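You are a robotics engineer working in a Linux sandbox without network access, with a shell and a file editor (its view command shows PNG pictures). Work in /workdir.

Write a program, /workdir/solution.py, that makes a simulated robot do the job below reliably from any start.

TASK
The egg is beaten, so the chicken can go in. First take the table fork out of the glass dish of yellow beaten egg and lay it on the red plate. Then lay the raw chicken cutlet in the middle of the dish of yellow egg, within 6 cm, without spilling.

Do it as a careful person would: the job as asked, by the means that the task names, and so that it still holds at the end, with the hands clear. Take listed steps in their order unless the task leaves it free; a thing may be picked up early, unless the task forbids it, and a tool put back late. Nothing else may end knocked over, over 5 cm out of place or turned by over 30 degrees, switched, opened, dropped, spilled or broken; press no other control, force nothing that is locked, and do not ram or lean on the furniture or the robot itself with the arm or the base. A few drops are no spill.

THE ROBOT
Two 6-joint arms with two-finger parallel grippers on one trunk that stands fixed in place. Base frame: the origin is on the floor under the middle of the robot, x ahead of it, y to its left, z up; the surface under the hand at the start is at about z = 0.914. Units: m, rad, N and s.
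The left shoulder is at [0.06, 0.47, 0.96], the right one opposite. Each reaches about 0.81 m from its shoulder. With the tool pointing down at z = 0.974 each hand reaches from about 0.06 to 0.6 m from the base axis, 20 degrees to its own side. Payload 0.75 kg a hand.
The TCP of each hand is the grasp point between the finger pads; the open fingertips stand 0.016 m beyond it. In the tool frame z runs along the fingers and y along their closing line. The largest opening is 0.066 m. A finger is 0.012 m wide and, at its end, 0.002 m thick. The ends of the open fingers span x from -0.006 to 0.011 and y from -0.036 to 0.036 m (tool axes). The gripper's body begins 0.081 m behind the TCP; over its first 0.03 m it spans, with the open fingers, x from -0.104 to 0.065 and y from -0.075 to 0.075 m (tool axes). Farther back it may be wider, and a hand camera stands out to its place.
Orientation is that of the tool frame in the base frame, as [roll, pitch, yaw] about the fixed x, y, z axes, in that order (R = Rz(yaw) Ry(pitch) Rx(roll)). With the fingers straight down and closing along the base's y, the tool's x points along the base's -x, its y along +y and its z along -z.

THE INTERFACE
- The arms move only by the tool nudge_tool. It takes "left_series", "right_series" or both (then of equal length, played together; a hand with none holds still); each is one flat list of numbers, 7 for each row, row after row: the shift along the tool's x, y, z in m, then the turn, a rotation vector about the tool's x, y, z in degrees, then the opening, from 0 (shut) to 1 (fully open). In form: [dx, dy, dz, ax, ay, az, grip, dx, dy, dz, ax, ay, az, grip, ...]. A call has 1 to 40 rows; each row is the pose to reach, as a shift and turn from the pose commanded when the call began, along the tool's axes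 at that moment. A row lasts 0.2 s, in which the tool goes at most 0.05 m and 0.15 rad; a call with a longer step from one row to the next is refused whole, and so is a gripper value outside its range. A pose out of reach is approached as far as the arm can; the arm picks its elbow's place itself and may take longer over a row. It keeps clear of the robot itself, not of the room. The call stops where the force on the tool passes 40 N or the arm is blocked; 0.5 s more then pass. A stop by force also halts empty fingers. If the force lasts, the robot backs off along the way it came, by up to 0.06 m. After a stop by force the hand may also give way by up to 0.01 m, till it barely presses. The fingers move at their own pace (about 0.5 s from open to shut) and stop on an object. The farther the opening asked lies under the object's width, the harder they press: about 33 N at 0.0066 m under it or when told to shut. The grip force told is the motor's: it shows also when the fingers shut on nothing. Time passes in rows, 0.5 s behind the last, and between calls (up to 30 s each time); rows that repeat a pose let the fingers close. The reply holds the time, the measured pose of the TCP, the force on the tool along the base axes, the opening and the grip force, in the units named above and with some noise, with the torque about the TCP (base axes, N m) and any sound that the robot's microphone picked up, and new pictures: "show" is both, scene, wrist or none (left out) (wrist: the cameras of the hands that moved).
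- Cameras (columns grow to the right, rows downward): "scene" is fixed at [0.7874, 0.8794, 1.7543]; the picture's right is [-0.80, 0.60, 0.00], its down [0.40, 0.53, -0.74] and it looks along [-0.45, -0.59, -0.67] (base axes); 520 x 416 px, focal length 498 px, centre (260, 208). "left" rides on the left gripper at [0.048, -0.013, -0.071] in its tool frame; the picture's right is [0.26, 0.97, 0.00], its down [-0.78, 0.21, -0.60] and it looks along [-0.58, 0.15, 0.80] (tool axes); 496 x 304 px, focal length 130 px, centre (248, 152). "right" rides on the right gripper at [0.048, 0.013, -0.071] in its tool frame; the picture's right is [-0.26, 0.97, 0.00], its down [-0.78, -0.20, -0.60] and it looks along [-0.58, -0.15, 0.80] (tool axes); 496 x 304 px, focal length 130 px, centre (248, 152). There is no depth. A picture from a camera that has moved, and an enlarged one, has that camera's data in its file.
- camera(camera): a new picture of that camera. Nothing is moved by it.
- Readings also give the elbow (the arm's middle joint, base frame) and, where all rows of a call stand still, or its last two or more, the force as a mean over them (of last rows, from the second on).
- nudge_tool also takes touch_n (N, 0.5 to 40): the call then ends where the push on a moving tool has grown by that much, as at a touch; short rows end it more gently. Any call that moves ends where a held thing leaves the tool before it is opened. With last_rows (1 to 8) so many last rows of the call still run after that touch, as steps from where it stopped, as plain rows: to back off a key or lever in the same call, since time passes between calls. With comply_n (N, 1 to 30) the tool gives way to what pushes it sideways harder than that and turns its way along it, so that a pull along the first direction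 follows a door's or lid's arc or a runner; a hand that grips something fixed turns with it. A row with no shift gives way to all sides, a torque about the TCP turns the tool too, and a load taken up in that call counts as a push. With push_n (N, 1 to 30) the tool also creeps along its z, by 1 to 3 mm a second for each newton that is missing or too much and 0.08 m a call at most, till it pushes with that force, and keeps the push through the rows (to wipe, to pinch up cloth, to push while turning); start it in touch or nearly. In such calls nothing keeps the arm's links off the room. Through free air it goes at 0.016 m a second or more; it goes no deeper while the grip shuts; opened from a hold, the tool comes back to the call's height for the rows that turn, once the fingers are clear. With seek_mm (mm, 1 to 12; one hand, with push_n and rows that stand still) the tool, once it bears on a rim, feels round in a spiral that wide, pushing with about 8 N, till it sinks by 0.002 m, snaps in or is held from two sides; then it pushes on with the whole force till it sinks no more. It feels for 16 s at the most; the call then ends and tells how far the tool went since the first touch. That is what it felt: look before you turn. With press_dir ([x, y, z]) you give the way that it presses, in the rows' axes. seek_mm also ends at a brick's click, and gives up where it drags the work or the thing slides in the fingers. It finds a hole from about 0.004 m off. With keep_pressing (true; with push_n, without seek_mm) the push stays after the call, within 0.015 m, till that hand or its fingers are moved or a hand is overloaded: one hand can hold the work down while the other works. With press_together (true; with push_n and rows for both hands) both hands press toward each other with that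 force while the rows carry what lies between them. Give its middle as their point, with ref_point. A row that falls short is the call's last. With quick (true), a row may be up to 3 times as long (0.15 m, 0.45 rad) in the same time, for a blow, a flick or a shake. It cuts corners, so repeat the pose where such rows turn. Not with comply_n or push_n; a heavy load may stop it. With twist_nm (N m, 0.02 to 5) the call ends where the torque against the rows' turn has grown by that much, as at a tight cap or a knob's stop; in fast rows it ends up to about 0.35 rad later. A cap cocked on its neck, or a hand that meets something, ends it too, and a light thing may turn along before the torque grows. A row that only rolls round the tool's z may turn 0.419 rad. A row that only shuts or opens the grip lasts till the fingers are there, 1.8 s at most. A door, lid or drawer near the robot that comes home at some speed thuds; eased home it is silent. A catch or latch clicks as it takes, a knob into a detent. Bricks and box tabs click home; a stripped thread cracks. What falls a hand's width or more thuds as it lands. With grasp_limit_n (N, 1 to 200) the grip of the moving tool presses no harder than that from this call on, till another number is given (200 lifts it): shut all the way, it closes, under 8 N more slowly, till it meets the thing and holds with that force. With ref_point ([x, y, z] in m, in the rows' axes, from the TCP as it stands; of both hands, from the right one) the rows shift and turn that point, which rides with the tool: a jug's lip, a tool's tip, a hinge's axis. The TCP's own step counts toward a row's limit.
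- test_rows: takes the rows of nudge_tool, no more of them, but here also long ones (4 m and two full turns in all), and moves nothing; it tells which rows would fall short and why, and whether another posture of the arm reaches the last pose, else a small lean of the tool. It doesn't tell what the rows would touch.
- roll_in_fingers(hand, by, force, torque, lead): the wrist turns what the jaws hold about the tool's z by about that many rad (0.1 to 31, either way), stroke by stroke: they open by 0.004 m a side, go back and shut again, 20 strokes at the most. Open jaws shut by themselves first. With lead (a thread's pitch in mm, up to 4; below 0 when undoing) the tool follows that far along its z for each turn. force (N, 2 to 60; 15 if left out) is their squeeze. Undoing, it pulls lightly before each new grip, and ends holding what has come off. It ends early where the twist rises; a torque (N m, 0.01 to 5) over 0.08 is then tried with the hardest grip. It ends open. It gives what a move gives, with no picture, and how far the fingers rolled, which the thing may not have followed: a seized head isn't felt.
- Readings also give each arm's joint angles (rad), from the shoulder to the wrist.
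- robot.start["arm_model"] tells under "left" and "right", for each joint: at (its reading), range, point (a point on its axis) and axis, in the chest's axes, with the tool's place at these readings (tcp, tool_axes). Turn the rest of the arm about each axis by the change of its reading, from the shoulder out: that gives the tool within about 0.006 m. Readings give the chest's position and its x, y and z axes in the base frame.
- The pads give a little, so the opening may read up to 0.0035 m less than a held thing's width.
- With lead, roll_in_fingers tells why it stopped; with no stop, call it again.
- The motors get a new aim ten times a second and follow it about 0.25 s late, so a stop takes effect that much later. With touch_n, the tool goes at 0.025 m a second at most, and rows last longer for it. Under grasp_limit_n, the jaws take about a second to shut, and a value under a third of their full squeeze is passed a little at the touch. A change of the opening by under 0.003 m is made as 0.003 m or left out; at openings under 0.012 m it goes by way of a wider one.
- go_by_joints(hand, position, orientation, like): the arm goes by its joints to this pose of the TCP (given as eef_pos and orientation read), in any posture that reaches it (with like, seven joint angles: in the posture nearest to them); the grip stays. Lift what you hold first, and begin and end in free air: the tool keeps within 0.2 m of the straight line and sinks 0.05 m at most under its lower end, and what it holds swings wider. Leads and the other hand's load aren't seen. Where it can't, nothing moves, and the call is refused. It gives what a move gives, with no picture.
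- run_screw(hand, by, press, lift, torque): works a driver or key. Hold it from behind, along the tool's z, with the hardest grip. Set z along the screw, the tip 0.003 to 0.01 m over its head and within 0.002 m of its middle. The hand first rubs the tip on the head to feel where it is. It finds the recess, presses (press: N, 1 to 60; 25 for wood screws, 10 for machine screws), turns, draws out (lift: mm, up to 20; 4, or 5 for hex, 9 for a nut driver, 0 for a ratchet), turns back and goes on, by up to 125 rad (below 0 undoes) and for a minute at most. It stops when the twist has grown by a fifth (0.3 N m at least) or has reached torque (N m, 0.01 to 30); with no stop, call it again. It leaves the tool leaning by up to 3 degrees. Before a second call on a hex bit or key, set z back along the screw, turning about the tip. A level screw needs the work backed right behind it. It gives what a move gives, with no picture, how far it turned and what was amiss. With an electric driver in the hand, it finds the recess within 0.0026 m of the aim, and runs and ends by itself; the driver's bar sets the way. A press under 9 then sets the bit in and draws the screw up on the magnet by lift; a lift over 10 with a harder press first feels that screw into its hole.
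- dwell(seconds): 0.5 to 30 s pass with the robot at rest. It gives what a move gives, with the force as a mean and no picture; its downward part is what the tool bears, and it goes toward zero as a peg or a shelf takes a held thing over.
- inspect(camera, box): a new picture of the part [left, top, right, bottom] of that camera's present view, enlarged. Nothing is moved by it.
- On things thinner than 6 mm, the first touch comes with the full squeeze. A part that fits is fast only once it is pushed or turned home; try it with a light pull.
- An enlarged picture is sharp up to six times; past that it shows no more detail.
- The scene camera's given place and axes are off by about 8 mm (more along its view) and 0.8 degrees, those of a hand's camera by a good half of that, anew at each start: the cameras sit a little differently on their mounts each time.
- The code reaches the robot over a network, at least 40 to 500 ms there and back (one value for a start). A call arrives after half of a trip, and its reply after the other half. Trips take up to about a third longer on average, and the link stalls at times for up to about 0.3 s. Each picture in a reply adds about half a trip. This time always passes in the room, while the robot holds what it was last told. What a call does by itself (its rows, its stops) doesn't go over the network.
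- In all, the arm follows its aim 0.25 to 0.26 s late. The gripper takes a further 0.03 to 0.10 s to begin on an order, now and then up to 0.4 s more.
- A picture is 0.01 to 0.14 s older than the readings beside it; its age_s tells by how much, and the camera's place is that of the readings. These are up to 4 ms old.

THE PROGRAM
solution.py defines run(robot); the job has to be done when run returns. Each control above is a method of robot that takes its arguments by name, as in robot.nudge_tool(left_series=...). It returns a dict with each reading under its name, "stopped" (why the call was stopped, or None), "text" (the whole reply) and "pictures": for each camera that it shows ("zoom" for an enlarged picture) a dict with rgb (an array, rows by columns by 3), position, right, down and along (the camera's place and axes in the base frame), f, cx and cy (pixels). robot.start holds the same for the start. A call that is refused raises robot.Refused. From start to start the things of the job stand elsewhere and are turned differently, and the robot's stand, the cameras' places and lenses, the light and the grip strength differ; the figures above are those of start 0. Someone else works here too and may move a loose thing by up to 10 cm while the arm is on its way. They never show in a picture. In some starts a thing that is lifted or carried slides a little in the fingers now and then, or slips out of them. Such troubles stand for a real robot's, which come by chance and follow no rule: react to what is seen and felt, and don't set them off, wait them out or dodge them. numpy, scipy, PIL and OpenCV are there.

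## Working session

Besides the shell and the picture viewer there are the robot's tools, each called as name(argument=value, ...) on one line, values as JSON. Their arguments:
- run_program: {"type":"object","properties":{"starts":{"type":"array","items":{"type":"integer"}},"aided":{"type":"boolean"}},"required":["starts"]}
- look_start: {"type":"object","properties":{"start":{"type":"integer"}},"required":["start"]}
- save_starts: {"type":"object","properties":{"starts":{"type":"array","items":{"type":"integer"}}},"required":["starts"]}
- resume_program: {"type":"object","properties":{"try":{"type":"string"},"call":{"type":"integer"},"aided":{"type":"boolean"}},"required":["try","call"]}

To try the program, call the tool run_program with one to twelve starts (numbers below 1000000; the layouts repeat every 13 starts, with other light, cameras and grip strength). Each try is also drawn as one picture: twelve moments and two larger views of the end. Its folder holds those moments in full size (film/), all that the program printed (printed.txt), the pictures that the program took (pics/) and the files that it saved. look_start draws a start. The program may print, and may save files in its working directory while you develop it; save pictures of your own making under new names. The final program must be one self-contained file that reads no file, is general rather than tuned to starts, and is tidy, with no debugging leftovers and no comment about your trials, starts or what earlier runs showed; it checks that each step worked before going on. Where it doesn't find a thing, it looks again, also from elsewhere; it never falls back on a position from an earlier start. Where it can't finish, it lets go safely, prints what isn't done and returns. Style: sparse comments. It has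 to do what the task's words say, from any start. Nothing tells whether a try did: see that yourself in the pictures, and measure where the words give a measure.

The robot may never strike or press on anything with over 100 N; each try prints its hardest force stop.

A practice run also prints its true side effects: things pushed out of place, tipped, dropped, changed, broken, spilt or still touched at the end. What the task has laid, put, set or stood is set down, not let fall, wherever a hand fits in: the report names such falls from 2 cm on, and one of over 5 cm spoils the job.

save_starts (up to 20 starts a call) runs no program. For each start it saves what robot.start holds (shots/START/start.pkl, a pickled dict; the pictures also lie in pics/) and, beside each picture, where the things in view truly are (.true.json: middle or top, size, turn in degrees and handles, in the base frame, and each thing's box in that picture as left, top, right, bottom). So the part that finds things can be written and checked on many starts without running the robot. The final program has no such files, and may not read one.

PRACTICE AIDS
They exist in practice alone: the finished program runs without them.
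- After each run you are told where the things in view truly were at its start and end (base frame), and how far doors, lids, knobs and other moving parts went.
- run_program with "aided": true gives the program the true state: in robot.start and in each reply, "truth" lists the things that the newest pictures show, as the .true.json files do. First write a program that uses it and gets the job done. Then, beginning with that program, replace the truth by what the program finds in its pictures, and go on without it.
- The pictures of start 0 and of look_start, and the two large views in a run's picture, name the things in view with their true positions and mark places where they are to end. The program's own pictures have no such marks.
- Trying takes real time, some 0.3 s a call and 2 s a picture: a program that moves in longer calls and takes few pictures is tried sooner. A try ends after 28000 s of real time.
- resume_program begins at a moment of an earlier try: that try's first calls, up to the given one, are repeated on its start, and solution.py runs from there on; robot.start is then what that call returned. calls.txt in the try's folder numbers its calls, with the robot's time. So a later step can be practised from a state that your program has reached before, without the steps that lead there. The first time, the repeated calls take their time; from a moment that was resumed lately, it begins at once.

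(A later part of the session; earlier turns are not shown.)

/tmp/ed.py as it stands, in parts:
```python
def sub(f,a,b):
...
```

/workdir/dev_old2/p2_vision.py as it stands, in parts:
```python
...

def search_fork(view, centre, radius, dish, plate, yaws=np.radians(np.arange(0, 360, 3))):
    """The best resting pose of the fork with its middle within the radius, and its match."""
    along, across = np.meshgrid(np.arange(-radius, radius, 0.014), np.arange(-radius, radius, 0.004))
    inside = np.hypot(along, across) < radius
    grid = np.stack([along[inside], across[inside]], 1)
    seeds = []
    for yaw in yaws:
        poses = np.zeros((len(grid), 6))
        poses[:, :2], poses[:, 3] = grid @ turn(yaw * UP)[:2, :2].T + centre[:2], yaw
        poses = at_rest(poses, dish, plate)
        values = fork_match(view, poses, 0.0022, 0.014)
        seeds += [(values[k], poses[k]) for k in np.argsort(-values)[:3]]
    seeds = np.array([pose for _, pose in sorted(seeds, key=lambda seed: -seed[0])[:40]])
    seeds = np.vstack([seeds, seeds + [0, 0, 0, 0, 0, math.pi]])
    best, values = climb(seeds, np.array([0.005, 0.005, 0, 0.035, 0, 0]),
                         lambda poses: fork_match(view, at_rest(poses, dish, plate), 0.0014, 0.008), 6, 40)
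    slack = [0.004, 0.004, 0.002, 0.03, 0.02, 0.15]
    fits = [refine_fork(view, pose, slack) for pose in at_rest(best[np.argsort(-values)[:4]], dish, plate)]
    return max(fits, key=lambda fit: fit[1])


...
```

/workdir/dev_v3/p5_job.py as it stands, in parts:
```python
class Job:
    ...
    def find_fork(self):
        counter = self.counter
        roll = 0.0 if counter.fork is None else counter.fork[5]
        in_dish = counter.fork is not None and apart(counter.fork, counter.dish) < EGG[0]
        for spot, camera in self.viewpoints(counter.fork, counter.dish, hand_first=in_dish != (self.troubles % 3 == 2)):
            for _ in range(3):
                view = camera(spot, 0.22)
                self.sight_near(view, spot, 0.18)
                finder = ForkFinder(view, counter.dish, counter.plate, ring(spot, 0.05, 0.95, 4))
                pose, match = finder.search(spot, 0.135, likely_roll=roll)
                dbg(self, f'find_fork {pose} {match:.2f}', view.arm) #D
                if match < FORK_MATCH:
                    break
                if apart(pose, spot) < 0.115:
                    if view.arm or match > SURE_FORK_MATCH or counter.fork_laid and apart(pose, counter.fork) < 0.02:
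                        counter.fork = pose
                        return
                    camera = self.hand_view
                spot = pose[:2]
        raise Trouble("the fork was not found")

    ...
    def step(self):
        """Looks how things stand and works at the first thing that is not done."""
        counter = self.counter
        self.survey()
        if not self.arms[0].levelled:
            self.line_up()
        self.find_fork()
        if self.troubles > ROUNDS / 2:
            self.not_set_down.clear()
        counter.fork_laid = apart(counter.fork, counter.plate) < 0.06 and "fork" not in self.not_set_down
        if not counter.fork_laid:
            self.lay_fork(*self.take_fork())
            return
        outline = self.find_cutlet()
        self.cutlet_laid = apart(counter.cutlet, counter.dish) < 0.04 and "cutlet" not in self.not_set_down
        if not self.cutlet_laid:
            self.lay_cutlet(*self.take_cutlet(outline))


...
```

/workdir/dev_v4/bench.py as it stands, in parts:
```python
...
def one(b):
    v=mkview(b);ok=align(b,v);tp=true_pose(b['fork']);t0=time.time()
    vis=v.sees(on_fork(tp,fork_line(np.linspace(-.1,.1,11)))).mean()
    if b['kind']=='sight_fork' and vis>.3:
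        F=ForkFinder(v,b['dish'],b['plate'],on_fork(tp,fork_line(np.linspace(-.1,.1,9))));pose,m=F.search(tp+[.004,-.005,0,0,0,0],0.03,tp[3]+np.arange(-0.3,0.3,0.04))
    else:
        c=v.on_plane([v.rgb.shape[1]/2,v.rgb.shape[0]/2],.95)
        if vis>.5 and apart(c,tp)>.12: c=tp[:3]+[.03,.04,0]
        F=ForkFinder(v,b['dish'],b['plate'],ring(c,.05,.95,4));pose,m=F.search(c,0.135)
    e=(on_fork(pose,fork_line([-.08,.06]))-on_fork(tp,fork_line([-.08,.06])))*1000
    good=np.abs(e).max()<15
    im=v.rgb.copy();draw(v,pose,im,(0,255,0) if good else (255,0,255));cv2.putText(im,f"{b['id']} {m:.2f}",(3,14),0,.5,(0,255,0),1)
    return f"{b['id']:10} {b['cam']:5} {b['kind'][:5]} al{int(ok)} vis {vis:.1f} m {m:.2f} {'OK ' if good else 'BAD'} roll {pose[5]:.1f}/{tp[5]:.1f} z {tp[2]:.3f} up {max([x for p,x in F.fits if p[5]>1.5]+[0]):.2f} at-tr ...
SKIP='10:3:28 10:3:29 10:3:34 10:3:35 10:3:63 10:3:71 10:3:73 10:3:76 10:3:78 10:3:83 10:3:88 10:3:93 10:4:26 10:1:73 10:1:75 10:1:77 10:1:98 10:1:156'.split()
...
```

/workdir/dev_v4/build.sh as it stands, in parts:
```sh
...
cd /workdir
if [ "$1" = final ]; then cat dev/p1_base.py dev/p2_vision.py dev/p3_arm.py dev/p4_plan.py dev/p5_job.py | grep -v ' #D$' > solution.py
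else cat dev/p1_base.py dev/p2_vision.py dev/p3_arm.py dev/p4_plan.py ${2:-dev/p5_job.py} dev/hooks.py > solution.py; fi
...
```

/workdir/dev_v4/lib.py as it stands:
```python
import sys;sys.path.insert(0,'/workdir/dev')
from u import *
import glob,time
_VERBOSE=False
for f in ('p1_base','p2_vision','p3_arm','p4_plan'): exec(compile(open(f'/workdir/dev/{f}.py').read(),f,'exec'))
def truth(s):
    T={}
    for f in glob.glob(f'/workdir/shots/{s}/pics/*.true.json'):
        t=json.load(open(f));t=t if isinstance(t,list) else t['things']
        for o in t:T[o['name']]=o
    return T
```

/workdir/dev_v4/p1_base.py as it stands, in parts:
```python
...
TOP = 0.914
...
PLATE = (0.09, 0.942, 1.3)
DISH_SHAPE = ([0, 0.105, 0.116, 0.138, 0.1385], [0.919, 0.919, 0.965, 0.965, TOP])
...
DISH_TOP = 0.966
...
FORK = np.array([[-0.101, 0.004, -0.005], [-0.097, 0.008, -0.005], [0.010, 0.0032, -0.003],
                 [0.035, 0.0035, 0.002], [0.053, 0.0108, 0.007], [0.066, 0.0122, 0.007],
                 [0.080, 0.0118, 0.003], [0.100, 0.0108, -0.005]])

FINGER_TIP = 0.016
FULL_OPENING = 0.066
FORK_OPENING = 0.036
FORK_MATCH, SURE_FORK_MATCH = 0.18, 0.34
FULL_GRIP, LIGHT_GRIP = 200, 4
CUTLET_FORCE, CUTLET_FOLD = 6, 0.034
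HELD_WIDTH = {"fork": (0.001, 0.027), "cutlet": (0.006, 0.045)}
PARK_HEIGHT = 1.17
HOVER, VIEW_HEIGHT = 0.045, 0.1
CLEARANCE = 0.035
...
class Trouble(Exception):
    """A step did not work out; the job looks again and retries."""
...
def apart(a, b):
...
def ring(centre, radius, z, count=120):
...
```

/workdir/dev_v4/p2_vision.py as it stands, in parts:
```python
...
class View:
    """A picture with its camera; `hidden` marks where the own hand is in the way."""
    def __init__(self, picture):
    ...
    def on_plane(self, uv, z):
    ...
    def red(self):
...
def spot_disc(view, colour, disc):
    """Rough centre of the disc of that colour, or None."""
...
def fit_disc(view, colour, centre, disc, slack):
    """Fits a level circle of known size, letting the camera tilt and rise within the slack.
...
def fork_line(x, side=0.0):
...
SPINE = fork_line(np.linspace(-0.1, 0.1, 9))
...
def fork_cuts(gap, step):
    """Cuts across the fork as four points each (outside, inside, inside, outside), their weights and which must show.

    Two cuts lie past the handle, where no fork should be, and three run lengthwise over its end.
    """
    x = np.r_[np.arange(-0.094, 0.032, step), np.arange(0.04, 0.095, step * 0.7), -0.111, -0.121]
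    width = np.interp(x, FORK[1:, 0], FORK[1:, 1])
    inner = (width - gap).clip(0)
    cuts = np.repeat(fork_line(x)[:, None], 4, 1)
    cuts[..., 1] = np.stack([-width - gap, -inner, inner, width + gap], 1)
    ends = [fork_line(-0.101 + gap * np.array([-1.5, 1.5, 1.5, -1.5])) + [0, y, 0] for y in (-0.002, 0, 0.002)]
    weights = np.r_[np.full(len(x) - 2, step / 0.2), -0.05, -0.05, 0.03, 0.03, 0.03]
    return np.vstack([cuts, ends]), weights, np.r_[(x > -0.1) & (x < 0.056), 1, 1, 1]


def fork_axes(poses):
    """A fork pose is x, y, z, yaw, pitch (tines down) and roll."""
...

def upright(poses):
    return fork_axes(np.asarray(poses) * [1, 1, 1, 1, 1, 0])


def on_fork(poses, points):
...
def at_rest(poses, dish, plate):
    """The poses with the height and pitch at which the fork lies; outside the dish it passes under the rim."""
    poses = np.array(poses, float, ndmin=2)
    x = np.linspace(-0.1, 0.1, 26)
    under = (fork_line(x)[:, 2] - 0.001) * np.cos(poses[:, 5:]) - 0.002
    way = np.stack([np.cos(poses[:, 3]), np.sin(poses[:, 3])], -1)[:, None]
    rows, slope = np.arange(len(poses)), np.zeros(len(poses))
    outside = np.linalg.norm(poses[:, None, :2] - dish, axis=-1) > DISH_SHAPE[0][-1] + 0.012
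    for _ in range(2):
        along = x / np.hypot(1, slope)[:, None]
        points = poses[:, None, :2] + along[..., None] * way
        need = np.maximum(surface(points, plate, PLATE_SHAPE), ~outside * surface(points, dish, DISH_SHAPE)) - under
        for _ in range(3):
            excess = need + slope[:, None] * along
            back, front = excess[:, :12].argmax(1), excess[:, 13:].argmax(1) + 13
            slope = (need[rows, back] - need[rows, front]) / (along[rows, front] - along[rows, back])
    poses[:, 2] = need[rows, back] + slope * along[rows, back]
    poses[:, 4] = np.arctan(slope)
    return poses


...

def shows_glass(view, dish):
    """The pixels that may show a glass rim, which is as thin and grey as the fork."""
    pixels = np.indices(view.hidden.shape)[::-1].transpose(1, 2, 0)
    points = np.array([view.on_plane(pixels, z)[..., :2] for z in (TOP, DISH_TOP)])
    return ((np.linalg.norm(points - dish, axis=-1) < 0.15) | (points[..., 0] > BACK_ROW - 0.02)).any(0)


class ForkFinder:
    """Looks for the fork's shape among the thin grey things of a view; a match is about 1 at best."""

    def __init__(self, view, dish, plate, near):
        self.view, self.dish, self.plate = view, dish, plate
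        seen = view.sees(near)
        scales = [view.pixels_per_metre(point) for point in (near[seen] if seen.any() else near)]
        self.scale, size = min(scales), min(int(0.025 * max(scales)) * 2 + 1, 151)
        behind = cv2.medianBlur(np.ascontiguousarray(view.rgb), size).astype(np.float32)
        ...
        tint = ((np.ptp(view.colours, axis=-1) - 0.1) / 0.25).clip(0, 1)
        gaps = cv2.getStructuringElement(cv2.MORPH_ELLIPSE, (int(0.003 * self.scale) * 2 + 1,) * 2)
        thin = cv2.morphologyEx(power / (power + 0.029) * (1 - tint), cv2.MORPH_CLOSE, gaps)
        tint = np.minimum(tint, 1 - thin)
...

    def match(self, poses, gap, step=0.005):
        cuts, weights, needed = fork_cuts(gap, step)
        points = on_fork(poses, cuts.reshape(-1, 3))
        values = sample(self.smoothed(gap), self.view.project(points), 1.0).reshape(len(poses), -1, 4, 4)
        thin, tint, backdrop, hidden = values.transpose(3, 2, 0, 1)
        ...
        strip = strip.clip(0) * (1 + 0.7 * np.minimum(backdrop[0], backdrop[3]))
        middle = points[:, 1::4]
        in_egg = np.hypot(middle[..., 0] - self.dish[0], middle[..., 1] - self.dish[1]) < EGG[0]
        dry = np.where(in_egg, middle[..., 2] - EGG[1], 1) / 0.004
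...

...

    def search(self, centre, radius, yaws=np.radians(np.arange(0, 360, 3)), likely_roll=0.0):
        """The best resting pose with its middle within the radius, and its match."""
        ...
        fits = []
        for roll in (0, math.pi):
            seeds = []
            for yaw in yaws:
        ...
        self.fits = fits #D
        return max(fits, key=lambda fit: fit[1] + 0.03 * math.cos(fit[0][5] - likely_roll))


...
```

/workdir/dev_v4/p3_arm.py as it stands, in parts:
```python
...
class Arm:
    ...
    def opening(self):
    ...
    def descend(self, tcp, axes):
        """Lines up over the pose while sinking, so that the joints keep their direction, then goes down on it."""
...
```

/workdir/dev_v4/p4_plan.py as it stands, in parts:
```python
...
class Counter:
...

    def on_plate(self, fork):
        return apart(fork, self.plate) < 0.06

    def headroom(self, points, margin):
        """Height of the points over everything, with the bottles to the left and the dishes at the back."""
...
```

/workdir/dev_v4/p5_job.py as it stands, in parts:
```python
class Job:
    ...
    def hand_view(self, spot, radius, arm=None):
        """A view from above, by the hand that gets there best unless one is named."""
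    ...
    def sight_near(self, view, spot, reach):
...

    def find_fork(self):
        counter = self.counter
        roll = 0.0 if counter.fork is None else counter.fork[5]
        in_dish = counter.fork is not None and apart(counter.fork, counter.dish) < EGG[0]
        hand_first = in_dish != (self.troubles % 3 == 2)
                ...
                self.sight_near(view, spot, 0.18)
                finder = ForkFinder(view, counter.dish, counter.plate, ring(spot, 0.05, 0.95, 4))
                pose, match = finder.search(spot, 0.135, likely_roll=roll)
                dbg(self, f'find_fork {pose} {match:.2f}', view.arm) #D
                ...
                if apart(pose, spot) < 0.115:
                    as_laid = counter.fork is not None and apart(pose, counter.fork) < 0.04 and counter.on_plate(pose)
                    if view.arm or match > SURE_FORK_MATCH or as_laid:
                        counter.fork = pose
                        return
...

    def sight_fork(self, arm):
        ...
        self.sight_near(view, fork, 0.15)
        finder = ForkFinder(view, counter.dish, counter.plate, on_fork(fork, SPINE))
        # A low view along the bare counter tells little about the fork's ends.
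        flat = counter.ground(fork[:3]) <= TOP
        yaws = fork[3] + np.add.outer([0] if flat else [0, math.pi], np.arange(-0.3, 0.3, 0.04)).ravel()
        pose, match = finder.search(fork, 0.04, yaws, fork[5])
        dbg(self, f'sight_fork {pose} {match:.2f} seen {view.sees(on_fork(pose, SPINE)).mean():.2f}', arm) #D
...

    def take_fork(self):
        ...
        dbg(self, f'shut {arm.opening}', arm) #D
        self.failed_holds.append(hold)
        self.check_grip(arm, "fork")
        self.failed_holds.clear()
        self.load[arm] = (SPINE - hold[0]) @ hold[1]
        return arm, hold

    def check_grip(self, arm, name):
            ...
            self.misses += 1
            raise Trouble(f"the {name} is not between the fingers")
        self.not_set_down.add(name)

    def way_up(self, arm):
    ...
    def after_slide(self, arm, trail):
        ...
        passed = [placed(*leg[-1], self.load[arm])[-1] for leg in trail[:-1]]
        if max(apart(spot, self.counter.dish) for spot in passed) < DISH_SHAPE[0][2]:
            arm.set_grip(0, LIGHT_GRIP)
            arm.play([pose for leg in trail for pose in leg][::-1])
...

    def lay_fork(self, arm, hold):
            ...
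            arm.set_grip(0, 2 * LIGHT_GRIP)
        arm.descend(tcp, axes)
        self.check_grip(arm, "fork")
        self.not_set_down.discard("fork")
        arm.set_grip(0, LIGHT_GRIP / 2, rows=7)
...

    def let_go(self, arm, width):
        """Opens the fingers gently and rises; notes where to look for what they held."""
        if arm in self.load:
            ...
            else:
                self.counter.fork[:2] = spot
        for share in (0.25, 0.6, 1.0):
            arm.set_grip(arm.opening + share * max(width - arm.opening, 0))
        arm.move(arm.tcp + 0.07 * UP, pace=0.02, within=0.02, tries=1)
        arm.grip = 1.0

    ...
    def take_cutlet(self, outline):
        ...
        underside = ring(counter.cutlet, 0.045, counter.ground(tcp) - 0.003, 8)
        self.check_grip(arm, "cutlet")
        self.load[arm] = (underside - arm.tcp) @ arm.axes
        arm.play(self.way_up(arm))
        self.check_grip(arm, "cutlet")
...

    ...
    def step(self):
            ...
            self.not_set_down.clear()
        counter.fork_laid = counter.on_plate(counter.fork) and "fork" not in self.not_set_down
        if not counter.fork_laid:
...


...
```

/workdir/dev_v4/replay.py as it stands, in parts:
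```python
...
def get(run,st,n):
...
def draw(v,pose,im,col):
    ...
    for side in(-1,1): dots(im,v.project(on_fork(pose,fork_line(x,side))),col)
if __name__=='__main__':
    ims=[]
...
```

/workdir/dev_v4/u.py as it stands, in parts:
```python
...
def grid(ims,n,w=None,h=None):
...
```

View /workdir/view/a.png

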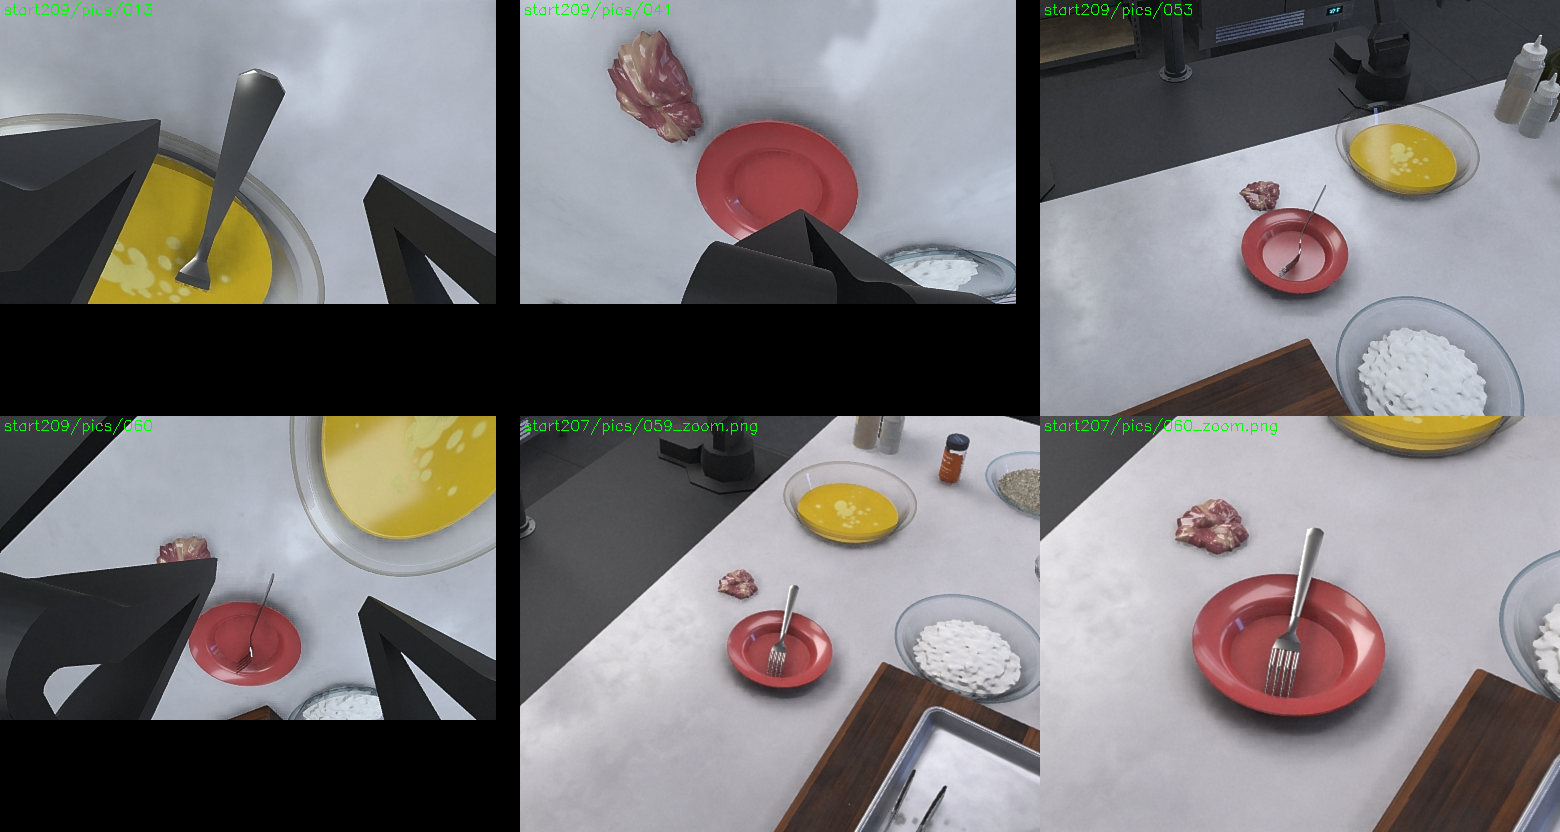

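```bash
cd /workdir && export OMP_NUM_THREADS=1 OPENBLAS_NUM_THREADS=1 && nproc && ls bench | wc -l && (time python3 dev/bench.py > /tmp/bench_old.txt) 2>&1 | grep real; grep -c OK /tmp/bench_old.txt; grep BAD /tmp/bench_old.txt | cut -c1-100 | head -40
```

```text
1
19
real	2m41.600s
115
10:3:30    scene find_ al1 vis 0.0 m 0.05 BAD roll -0.0/3.1 z 0.923 up 0.04 at-true 0.00  2.9s
10:3:31    scene find_ al1 vis 0.0 m 0.04 BAD roll -0.1/3.1 z 0.923 up 0.04 at-true 0.00  2.9s
10:3:46    right find_ al1 vis 0.2 m 0.12 BAD roll 0.2/3.1 z 0.923 up 0.13 at-true 0.01  2.8s
10:3:48    right find_ al1 vis 0.0 m 0.11 BAD roll 0.0/3.1 z 0.923 up 0.10 at-true 0.00  2.7s
10:3:53    left  find_ al1 vis 0.4 m 0.05 BAD roll 0.0/3.1 z 0.923 up 0.06 at-true 0.16  2.7s
10:3:56    right find_ al1 vis 0.0 m 0.03 BAD roll 0.0/3.1 z 0.923 up 0.03 at-true 0.00  2.8s
10:3:58    right find_ al0 vis 0.0 m 0.04 BAD roll -0.1/3.1 z 0.923 up 0.06 at-true 0.00  2.7s
10:3:61    scene find_ al1 vis 0.0 m 0.09 BAD roll 0.0/3.1 z 0.923 up 0.06 at-true 0.00  2.9s
19:9:71    right sight al1 vis 1.0 m 0.16 BAD roll -0.1/0.0 z 0.927 up 0.12 at-true 0.07  0.8s
19:9:83    left  sight al1 vis 0.5 m 0.03 BAD roll -0.0/0.0 z 0.927 up 0.03 at-true -0.00  0.9s
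23:18:64   right sight al0 vis 1.0 m 0.47 BAD roll -0.0/0.0 z 0.922 up 0.38 at-true 0.04  0.9s
23:23:9    scene find_ al1 vis 1.0 m 0.28 BAD roll 3.3/0.0 z 0.963 up 0.28 at-true 0.17  3.1s
24:11:64   right sight al0 vis 0.8 m 0.44 BAD roll -0.1/0.0 z 0.922 up 0.36 at-true 0.33  0.9s
24:18:40   left  find_ al1 vis 1.0 m 0.33 BAD roll 0.1/3.1 z 0.947 up 0.36 at-true 0.22  3.0s
24:18:42   left  sight al0 vis 0.5 m 0.25 BAD roll 0.2/3.1 z 0.947 up 0.25 at-true 0.08  0.9s
24:18:44   left  sight al1 vis 1.0 m 0.44 BAD roll -0.2/3.1 z 0.947 up 0.47 at-true 0.41  0.9s
24:18:91   right sight al0 vis 0.8 m 0.30 BAD roll -0.0/3.1 z 0.918 up 0.18 at-true 0.16  0.9s
24:18:120  scene find_ al1 vis 1.0 m 0.83 BAD roll -0.1/3.1 z 0.938 up 0.84 at-true 0.85  3.0s
24:18:136  left  find_ al1 vis 0.9 m 0.22 BAD roll -0.2/3.1 z 0.938 up 0.23 at-true 0.18  2.9s
24:23:9    scene find_ al1 vis 1.0 m 0.28 BAD roll 3.3/0.0 z 0.963 up 0.28 at-true 0.16  2.9s
24:23:63   right sight al1 vis 0.8 m 0.28 BAD roll -0.0/0.0 z 0.922 up 0.24 at-true 0.28  0.8s
24:26:47   scene find_ al1 vis 1.0 m 0.14 BAD roll -0.0/0.0 z 0.925 up 0.09 at-true -0.23  2.8s
24:26:48   scene find_ al1 vis 1.0 m 0.13 BAD roll -0.1/0.0 z 0.925 up 0.08 at-true -0.23  2.8s
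24:26:50   left  find_ al1 vis 1.0 m 0.16 BAD roll -0.0/0.0 z 0.925 up 0.09 at-true -0.20  2.8s
24:26:55   right sight al0 vis 0.8 m 0.36 BAD roll -0.3/0.0 z 0.925 up 0.23 at-true -0.07  0.8s
```

```bash
cd /workdir && export OMP_NUM_THREADS=1 OPENBLAS_NUM_THREADS=1 && python3 - <<'EOF'
exec(open('/tmp/ed.py').read())
sub('p2_vision.py','''    """Cuts across the fork as four points each (outside, inside, inside, outside), their weights and which must show.

    Two cuts lie past the handle, where no fork should be, and three run lengthwise over its end.
    """
    x = np.r_[np.arange(-0.094, 0.032, step), np.arange(0.04, 0.095, step * 0.7), -0.111, -0.121]
    width = np.interp(x, FORK[1:, 0], FORK[1:, 1])
    inner = (width - gap).clip(0)
    cuts = np.repeat(fork_line(x)[:, None], 4, 1)
    cuts[..., 1] = np.stack([-width - gap, -inner, inner, width + gap], 1)
    ends = [fork_line(-0.101 + gap * np.array([-1.5, 1.5, 1.5, -1.5])) + [0, y, 0] for y in (-0.002, 0, 0.002)]
    weights = np.r_[np.full(len(x) - 2, step / 0.2), -0.05, -0.05, 0.03, 0.03, 0.03]
    return np.vstack([cuts, ends]), weights, np.r_[(x > -0.1) & (x < 0.056), 1, 1, 1]
''','''    """Where the fork is cut across, its half width there, three cuts over its end, all weights and which must show.

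    A cut is four points: outside, inside, inside, outside. Two cuts lie past the handle, where no fork should be.
    """
    x = np.r_[np.arange(-0.094, 0.032, step), np.arange(0.04, 0.095, step * 0.7), -0.111, -0.121]
    ends = [fork_line(-0.101 + gap * np.array([-1.5, 1.5, 1.5, -1.5])) + [0, y, 0] for y in (-0.002, 0, 0.002)]
    weights = np.r_[np.full(len(x) - 2, step / 0.2), -0.05, -0.05, 0.03, 0.03, 0.03]
    needed = np.r_[(x > -0.1) & (x < 0.056), 1, 1, 1]
    return fork_line(x), np.interp(x, FORK[1:, 0], FORK[1:, 1]), np.vstack(ends), weights, needed
''')
sub('p2_vision.py','''        cuts, weights, needed = fork_cuts(gap, step)
        points = on_fork(poses, cuts.reshape(-1, 3))
''','''        line, width, ends, weights, needed = fork_cuts(gap, step)
        axes = fork_axes(poses)
        across = np.cross(axes[..., 0], self.view.place - poses[:, :3])[:, None]
        across /= np.linalg.norm(across, axis=-1, keepdims=True)
        _, face, edge = np.abs(across @ axes).transpose(2, 0, 1)
        half = face * width + edge * FORK_THICKNESS / 2
        offsets = np.stack([-half - gap, (gap - half).clip(None, 0), (half - gap).clip(0), half + gap], -1)
        cuts = on_fork(poses, line)[:, :, None] + offsets[..., None] * across[:, None]
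        points = np.hstack([cuts.reshape(len(poses), -1, 3), on_fork(poses, ends)])
''')
sub('p2_vision.py',"        middle = points[:, 1::4]\n","        middle = (points[:, 1::4] + points[:, 2::4]) / 2\n")
sub('p1_base.py',"""[0.100, 0.0108, -0.005]])
""","""[0.100, 0.0108, -0.005]])
FORK_THICKNESS = 0.002
""")
sub('p2_vision.py','''    under = (fork_line(x)[:, 2] - 0.001) * np.cos(poses[:, 5:]) - 0.002
''','''    _, width, arch = fork_line(x, 1).T
    under = (arch - 0.001) * np.cos(poses[:, 5:]) - np.maximum(width * np.abs(np.sin(poses[:, 5:])), 0.002)
''')
sub('p2_vision.py','''        for roll in (0, math.pi):
''','''        for roll in np.radians((0, 180, 90, 270) if on_edge(likely_roll) else (0, 180)):
''')
sub('p2_vision.py','''        return max(fits, key=lambda fit: fit[1] + 0.03 * math.cos(fit[0][5] - likely_roll))
''','''        return max(fits, key=lambda fit: fit[1] + 0.03 * math.cos(fit[0][5] - likely_roll) - 0.1 * on_edge(fit[0][5]))
''')
sub('p2_vision.py','''def upright(poses):
''','''def on_edge(roll):
    return abs(math.sin(roll)) > 0.8


def upright(poses):
''')
EOF
cat > /tmp/e.py <<'EOF'
exec(open('/workdir/dev/replay.py').read().split("if __name__")[0])
ims=[]
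def one(v,dish,plate,name,tp):
    for col,disc,c in((v.red,PLATE,plate),):
        g=spot_disc(v,col,disc);v.pivot=v.place
        fit=fit_disc(v,col,g if g is not None else c,disc,np.array([.001,.001,.012]) if v.place[2]>1.5 else np.array([.03,.03,.002]))
    sh=fit[0]-plate if fit else 0*plate
    plate=plate+sh;dish=dish+sh;t0=time.time()
    F=ForkFinder(v,dish,plate,ring(plate,.05,.95,4));p,m=F.search(plate+[-.01,.02],.135,likely_roll=1.57)
    im=v.rgb.copy();draw(v,p,im,(0,255,0));cv2.putText(im,f'{name} {m:.2f}',(3,14),0,.5,(0,255,0),1);ims.append(im)
    print(name,p-np.r_[sh,0,0,0,0],f'{m:.2f}',tp,[f'{q[5]:.1f}:{x:.2f}' for q,x in F.fits[::3]],f'{time.time()-t0:.1f}s')
for n in ('054','060'):
    j=json.load(open(f'/workdir/runs/036_start209/pics/{n}_zoom.json'));j['rgb']=cv2.imread(f'/workdir/runs/036_start209/pics/{n}_zoom.png')[...,::-1].copy()
    if 'f' not in j: print(j.keys())
    v=View(j)
    if n=='060': v.hidden=cv2.dilate((v.rgb.max(-1)<60).astype(np.float32),np.ones((5,5)))
    one(v,np.array([.372,.301]),np.array([.509,-.01]),'209:'+n,'0.484 0.027 0.943 -49')
for s in ('34:158:57','34:158:59','34:158:66','34:158:68'):
    v,I,tp=get(*map(int,s.split(':')));one(v,np.array([.353,.347]),np.array([.499,-.046]) if s[-2:]>'60' else np.array([.497,-.04]),s,tp)
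cv2.imwrite('/workdir/view/a.png',grid(ims,3))
EOF
python3 /tmp/e.py
```

```text
209:054 [ 0.4444  0.0574  0.9453  5.5286 -0.2671  1.5469] 0.39 0.484 0.027 0.943 -49 ['-0.0:0.07', '3.1:0.07', '1.6:0.37', '4.7:0.38'] 8.3s
209:060 [ 0.4191 -0.0893  0.9222  5.8322 -0.0013 -0.0074] 0.16 0.484 0.027 0.943 -49 ['-0.0:0.16', '3.1:0.13', '1.6:0.16', '4.7:0.14'] 7.8s
34:158:57 [ 0.4598  0.0379  0.9379  5.2161 -0.2689  2.8221] 0.44 [ 0.475   0.      0.942  -1.3614 -1.3439  3.1416] ['-0.3:0.36', '2.8:0.44', '1.9:0.34', '5.1:0.38'] 7.9s
34:158:59 [ 0.3995 -0.0372  0.9263  1.1332 -0.1687  3.26  ] 0.15 [ 0.475   0.      0.942  -1.3614 -1.3439  3.1416] ['-0.0:0.09', '3.2:0.11', '1.5:0.08', '4.6:0.19'] 7.2s
34:158:66 [ 0.4673  0.0399  0.939   5.25   -0.3263  3.0891] 0.40 [ 0.479  -0.005   0.943  -1.3963 -1.5184  3.1416] ['0.1:0.31', '3.1:0.40', '1.7:0.31', '4.8:0.29'] 7.7s
34:158:68 [ 0.4117 -0.0047  0.9285  0.759  -0.1854  3.2912] 0.15 [ 0.479  -0.005   0.943  -1.3963 -1.5184  3.1416] ['-0.1:0.12', '3.3:0.15', '1.5:0.12', '4.6:0.21'] 7.8s
```

View /workdir/view/a.png

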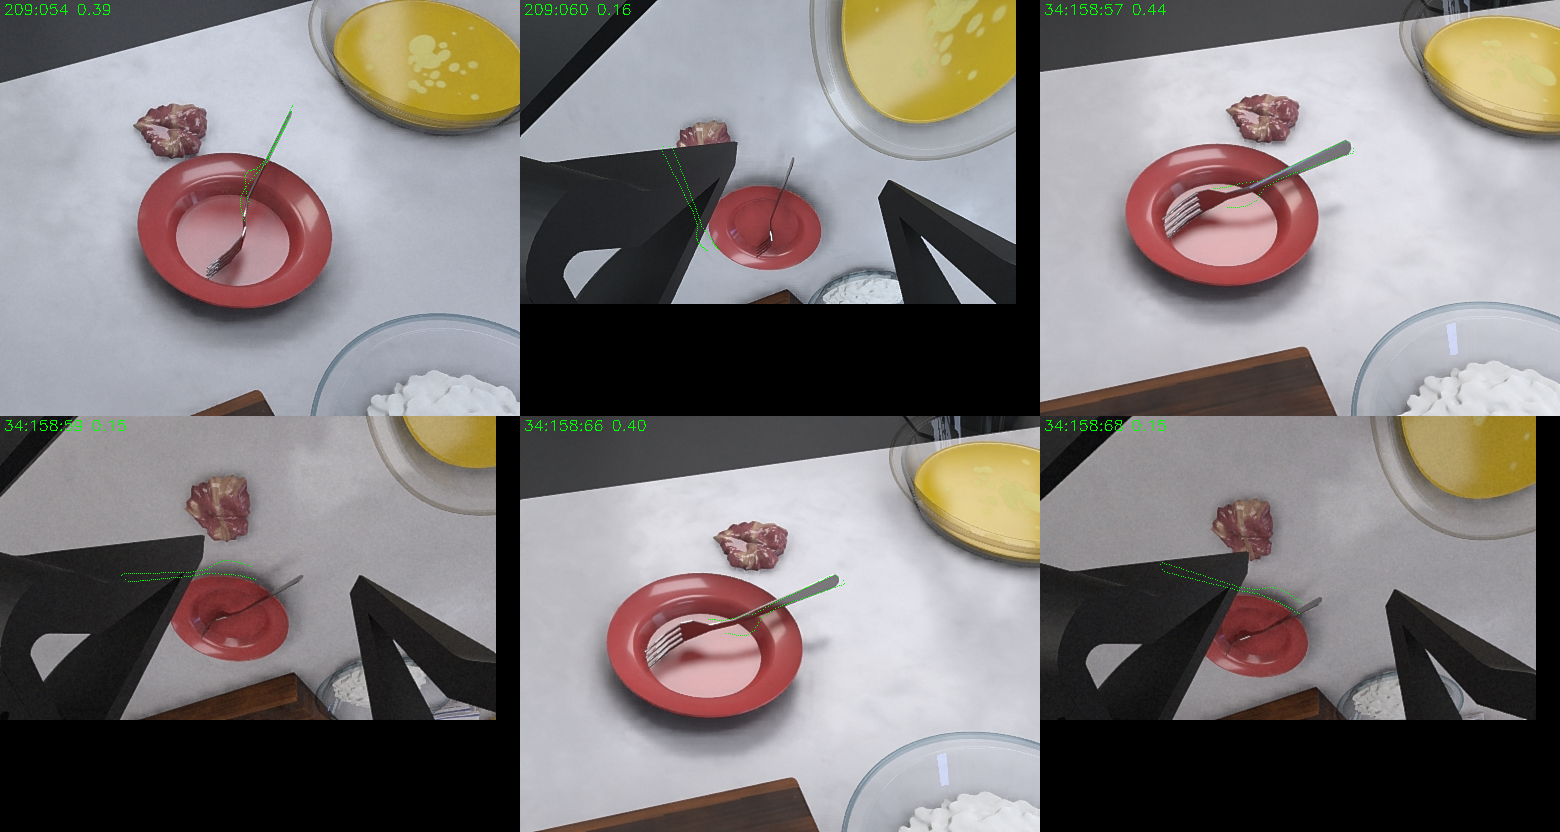

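```bash
cd /workdir && export OMP_NUM_THREADS=1 OPENBLAS_NUM_THREADS=1 && python3 - <<'EOF'
exec(open('/tmp/ed.py').read())
sub('p2_vision.py','''def shows_glass(view, dish):
    """The pixels that may show a glass rim, which is as thin and grey as the fork."""
    pixels = np.indices(view.hidden.shape)[::-1].transpose(1, 2, 0)
    points = np.array([view.on_plane(pixels, z)[..., :2] for z in (TOP, DISH_TOP)])
''','''def shown_at(view, z):
    """For each pixel, the x and y of what it would show at that height."""
    return view.on_plane(np.indices(view.hidden.shape)[::-1].transpose(1, 2, 0), z)[..., :2]


def shows_glass(view, dish):
    """The pixels that may show a glass rim, which is as thin and grey as the fork."""
    points = np.array([shown_at(view, z) for z in (TOP, DISH_TOP)])
''')
sub('p2_vision.py','''    def __init__(self, view, dish, plate, near):
        self.view, self.dish, self.plate = view, dish, plate
''','''    def __init__(self, view, dish, plate, near, likely_roll=0.0):
        self.view, self.dish, self.plate, self.likely_roll = view, dish, plate, likely_roll
''')
sub('p2_vision.py','''        gaps = cv2.getStructuringElement(cv2.MORPH_ELLIPSE, (int(0.003''','''        if on_edge(likely_roll):
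            # Standing on its edge, the fork mirrors the plate's red.
            tint *= np.linalg.norm(shown_at(view, PLATE[1]) - plate, axis=-1) > PLATE[0]
        gaps = cv2.getStructuringElement(cv2.MORPH_ELLIPSE, (int(0.003''')
sub('p2_vision.py',"yaws=np.radians(np.arange(0, 360, 3)), likely_roll=0.0):","yaws=np.radians(np.arange(0, 360, 3))):")
sub('p2_vision.py',"if on_edge(likely_roll) else","if on_edge(self.likely_roll) else")
sub('p2_vision.py','''        return max(fits, key=lambda fit: fit[1] + 0.03 * math.cos(fit[0][5] - likely_roll) - 0.1 * on_edge(fit[0][5]))
''','''        return max(fits, key=lambda fit: fit[1] + 0.03 * math.cos(fit[0][5] - self.likely_roll))
''')
sub('p5_job.py',"ring(spot, 0.05, 0.95, 4))\n                pose, match = finder.search(spot, 0.135, likely_roll=roll)","ring(spot, 0.05, 0.95, 4), roll)\n                pose, match = finder.search(spot, 0.135)")
sub('p5_job.py',"on_fork(fork, SPINE))\n        # A low","on_fork(fork, SPINE), fork[5])\n        # A low")
sub('p5_job.py',"finder.search(fork, 0.04, yaws, fork[5])","finder.search(fork, 0.04, yaws)")
s=open('/tmp/e.py').read().replace("ring(plate,.05,.95,4));p,m=F.search(plate+[-.01,.02],.135,likely_roll=1.57)","ring(plate,.05,.95,4),1.57);p,m=F.search(plate+[-.01,.02],.135)")
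s=s.replace("cv2.imwrite(","""for s in ('34:156:128','34:156:89','34:161:87'):
    try: v,I,tp=get(*map(int,s.split(':')))
    except Exception as e: continue
    one(v,I['dish'],I['plate'],s,tp)
cv2.imwrite(""")
open('/tmp/e.py','w').write(s)
EOF
python3 /tmp/e.py
```

```text
209:054 [ 0.4443  0.0575  0.9453  5.5286 -0.2682  1.5509] 0.50 0.484 0.027 0.943 -49 ['-0.2:0.20', '3.0:0.19', '1.5:0.49', '4.6:0.54'] 8.0s
209:060 [0.4839 0.0261 0.944  5.392  0.1082 4.646 ] 0.45 0.484 0.027 0.943 -49 ['-0.1:0.18', '3.2:0.14', '1.5:0.25', '4.6:0.45'] 8.0s
34:158:57 [ 0.4618  0.0341  0.9415  5.2224 -0.2275  1.9761] 0.41 [ 0.475   0.      0.942  -1.3614 -1.3439  3.1416] ['-0.3:0.39', '2.9:0.38', '2.0:0.41', '4.7:0.26'] 8.1s
34:158:59 [0.4809 0.0008 0.9445 4.7828 0.0671 1.7613] 0.42 [ 0.475   0.      0.942  -1.3614 -1.3439  3.1416] ['-0.0:0.15', '3.1:0.18', '1.8:0.42', '5.0:0.27'] 7.9s
34:158:66 [ 0.4667  0.0266  0.9402  5.1826 -0.2087  1.6641] 0.45 [ 0.479  -0.005   0.943  -1.3963 -1.5184  3.1416] ['0.0:0.44', '3.1:0.42', '1.7:0.45', '4.8:0.43'] 7.8s
34:158:68 [ 0.4864 -0.0062  0.9451  4.745   0.0585  1.5816] 0.40 [ 0.479  -0.005   0.943  -1.3963 -1.5184  3.1416] ['-0.0:0.18', '2.9:0.33', '1.6:0.40', '4.8:0.26'] 7.8s
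34:156:128 [ 0.4696 -0.0009  0.9254  4.7905 -0.1501  2.9426] 0.43 [ 0.458   0.002   0.922  -1.6406  0.0175  0.    ] ['-0.2:0.20', '2.9:0.43', '1.8:0.33', '4.9:0.29'] 7.8s
34:156:89 [ 0.3976 -0.1478  0.9452  3.96    0.2108  1.4815] 0.19 [ 0.46    0.064   0.922  -1.6406  0.0175  0.    ] ['-0.1:0.17', '3.2:0.22', '1.5:0.19', '4.7:0.17'] 7.9s
34:161:87 [ 0.4625  0.0531  0.9326  5.0494 -0.0896  0.0155] 0.35 [ 0.458   0.055   0.931  -1.2741  0.1047  0.    ] ['0.0:0.35', '3.2:0.30', '1.6:0.11', '4.8:0.18'] 7.9s
```

View /workdir/view/a.png

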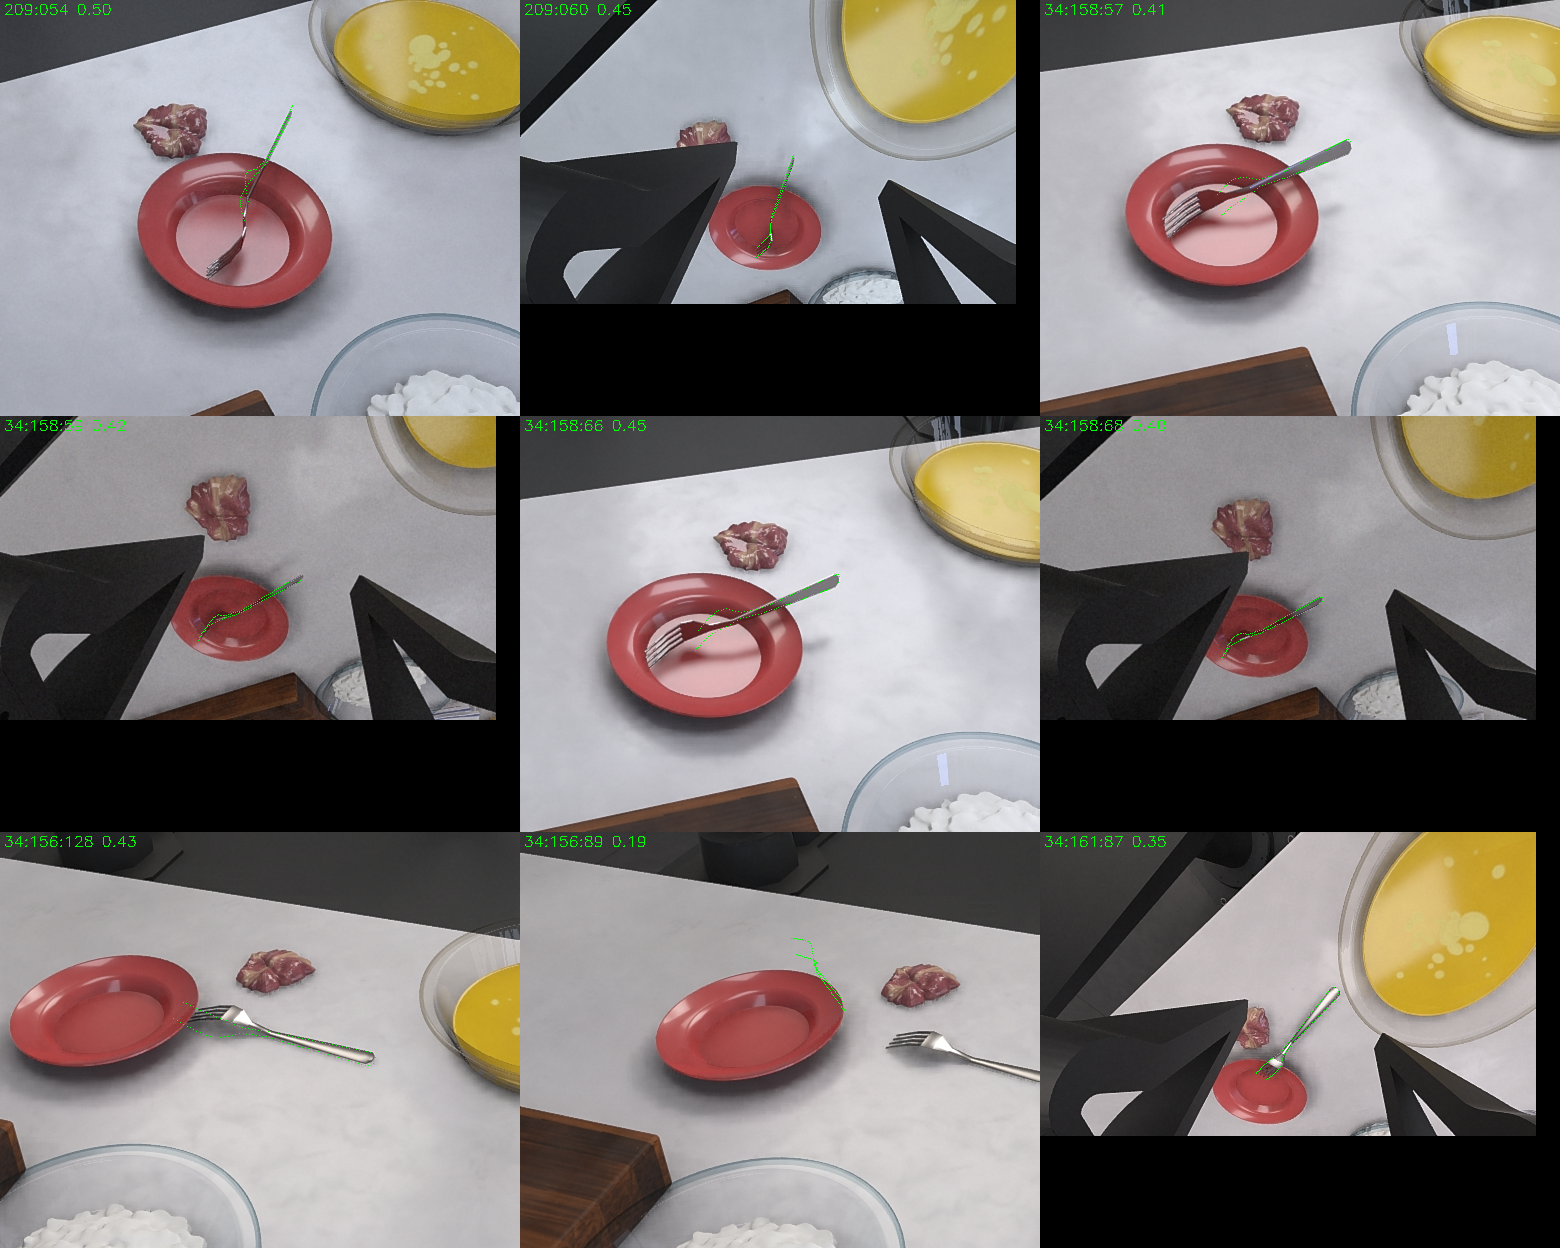

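```bash
cd /workdir && export OMP_NUM_THREADS=1 OPENBLAS_NUM_THREADS=1 && python3 - <<'EOF'
exec(open('/tmp/ed.py').read())
sub('p2_vision.py','''        return max(fits, key=lambda fit: fit[1] + 0.03 * math.cos(fit[0][5] - self.likely_roll))
''','''        return max(fits, key=lambda fit: fit[1] + self.odds(fit[0][5]))

    def odds(self, roll):
        return 0.03 * math.cos(roll - self.likely_roll) - 0.06 * on_edge(roll)
''')
sub('p1_base.py',"FORK_MATCH, SURE_FORK_MATCH = 0.18, 0.34\n","FORK_MATCH, ON_EDGE_MATCH, SURE_FORK_MATCH = 0.18, 0.28, 0.34\n")
sub('p1_base.py',"PARK_HEIGHT = 1.17\n","HELD_BY_FACES = 0.004\nPARK_HEIGHT = 1.17\n")
sub('p5_job.py','''    def find_fork(self):
        counter = self.counter
        roll = 0.0 if counter.fork is None else counter.fork[5]
''','''    def find_rolled_fork(self):
        """Looks from above for a fork that may stand on its edge."""
        counter, fork = self.counter, self.counter.fork
        view = self.hand_view(fork[:2], 0.22)
        self.sight_near(view, fork, 0.18)
        finder = ForkFinder(view, counter.dish, counter.plate, ring(fork, 0.05, 0.95, 4), fork[5])
        pose, match = finder.search(fork, 0.09)
        dbg(self, f'rolled_fork {pose} {match:.2f}', view.arm) #D
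        if match > ON_EDGE_MATCH and apart(pose, fork) < 0.07:
            counter.fork = pose
        return counter.fork is pose

    def find_fork(self):
        counter = self.counter
        roll = 0.0 if counter.fork is None else counter.fork[5]
        if on_edge(roll):
            if self.find_rolled_fork():
                return
            roll = 0.0
''')
sub('p5_job.py','''                    as_laid = counter.fork is not None and apart(pose, counter.fork) < 0.04 and counter.on_plate(pose)
                    if view.arm or match > SURE_FORK_MATCH or as_laid:
''','''                    if view.arm or match > SURE_FORK_MATCH or counter.fork_laid and apart(pose, counter.fork) < 0.02:
''')
sub('p5_job.py','''counter.on_plate(counter.fork) and "fork"''','''apart(counter.fork, counter.plate) < 0.06 and "fork"''')
sub('p4_plan.py','''    def on_plate(self, fork):
        return apart(fork, self.plate) < 0.06

''','')
sub('p5_job.py','''        self.failed_holds.append(hold)
        self.check_grip(arm, "fork")
        self.failed_holds.clear()
''','''        # Held by its faces, the fork is too thin to show in the opening.
        if not on_edge(counter.fork[5]):
            self.failed_holds.append(hold)
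            self.check_grip(arm, "fork")
            self.failed_holds.clear()
        self.not_set_down.add("fork")
''')
sub('p5_job.py','''            raise Trouble(f"the {name} is not between the fingers")
        self.not_set_down.add(name)
''','''            raise Trouble(f"the {name} is not between the fingers")
''')
sub('p5_job.py','''        self.check_grip(arm, "cutlet")
        self.load[arm] = (underside''','''        self.check_grip(arm, "cutlet")
        self.not_set_down.add("cutlet")
        self.load[arm] = (underside''')
sub('p5_job.py','''        if max(apart(spot, self.counter.dish) for spot in passed) < DISH_SHAPE[0][2]:
''','''        if arm.opening > HELD_BY_FACES and max(apart(spot, self.counter.dish) for spot in passed) < DISH_SHAPE[0][2]:
''')
sub('p5_job.py','''        arm.descend(tcp, axes)
        self.check_grip(arm, "fork")
''','''        arm.descend(tcp, axes)
''')
sub('p5_job.py','''                self.counter.fork[:2] = spot
''','''                self.counter.fork[:2] = spot
        if self.counter.fork is not None and not self.counter.fork_laid and arm.opening < HELD_BY_FACES:
            self.counter.fork[5] = math.pi / 2
''')
sub('p5_job.py',"notes where to look for what they held.","notes where and how to look for what they held.")
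EOF
python3 dev/bench.py > /tmp/bench_new.txt; grep -c OK /tmp/bench_new.txt; python3 - <<'EOF'
import re,numpy as np
def rd(f):
    D={}
    for l in open(f):
        e=[np.array(x.replace('-',' -').split(),float) for x in re.findall(r'\[([^\]]*)\]',l)]
        D[l.split()[0]]=(l.split()[1],l.split()[2],float(re.search(r' m (\S+)',l)[1]),' OK ' in l,e,float(re.search(r'vis (\S+)',l)[1]),re.search(r'roll (\S+)',l)[1])
    return D
A,B=rd('/tmp/bench_old.txt'),rd('/tmp/bench_new.txt')
for k in A:
    if A[k][3]!=B[k][3] or not A[k][3] and abs(A[k][2]-B[k][2])>.03: print(k,A[k][:4],B[k][2:4],A[k][5],B[k][6])
for cam in('scene','left','right'):
  for kind in('find_','sight'):
    ks=[k for k in A if A[k][3] and B[k][3] and A[k][:2]==(cam,kind)]
    if ks: print(cam,kind,len(ks),*[f"| m {np.mean([D[k][2] for k in ks]):.2f} min {np.min([D[k][2] for k in ks]):.2f} err {np.sqrt(np.mean([D[k][4][0]**2 for k in ks],0)).round(1)} bias z {np.mean([D[k][4][0][2] for k in ks]):.1f} flips {sum(np.cos(float(D[k][6].split('/')[0])-float(D[k][6].split('/')[1]))<0 for k in ks)}" for D in(A,B)])
EOF
```

```text
118
10:3:30 ('scene', 'find_', 0.05, False) (0.09, False) 0.0 -0.0/3.1
10:3:31 ('scene', 'find_', 0.04, False) (0.11, False) 0.0 -0.1/3.1
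10:5:34 ('left', 'sight', 0.2, True) (0.15, False) 1.0 -0.1/0.0
23:23:9 ('scene', 'find_', 0.28, False) (0.48, True) 1.0 0.3/0.0
24:18:42 ('left', 'sight', 0.25, False) (0.21, False) 0.5 -0.1/3.1
24:18:120 ('scene', 'find_', 0.83, False) (0.79, False) 1.0 -0.1/3.1
24:18:136 ('left', 'find_', 0.22, False) (0.45, True) 0.9 3.4/3.1
24:23:9 ('scene', 'find_', 0.28, False) (0.48, True) 1.0 0.3/0.0
24:23:63 ('right', 'sight', 0.28, False) (0.29, True) 0.8 0.0/0.0
24:26:47 ('scene', 'find_', 0.14, False) (0.19, False) 1.0 0.0/0.0
24:26:48 ('scene', 'find_', 0.13, False) (0.19, False) 1.0 0.1/0.0
scene find_ 50 | m 0.44 min 0.20 err [3.6 3.2 3.3] bias z 0.1 flips 1 | m 0.55 min 0.20 err [3.9 3.4 3.2] bias z 0.4 flips 1
left find_ 24 | m 0.48 min 0.28 err [5.3 4.1 2.4] bias z 0.3 flips 1 | m 0.51 min 0.27 err [5.6 4.1 2.3] bias z 0.1 flips 0
left sight 30 | m 0.73 min 0.24 err [2.8 4.4 3.1] bias z 1.0 flips 0 | m 0.74 min 0.25 err [2.9 4.  2.4] bias z 0.1 flips 0
right find_ 4 | m 0.61 min 0.53 err [3.4 2.2 6. ] bias z 3.0 flips 0 | m 0.68 min 0.57 err [2.9 2.2 6.1] bias z 2.5 flips 0
right sight 6 | m 0.49 min 0.48 err [2.1 5.7 3.4] bias z 3.3 flips 0 | m 0.49 min 0.42 err [2.5 5.7 2.7] bias z 2.5 flips 0
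```

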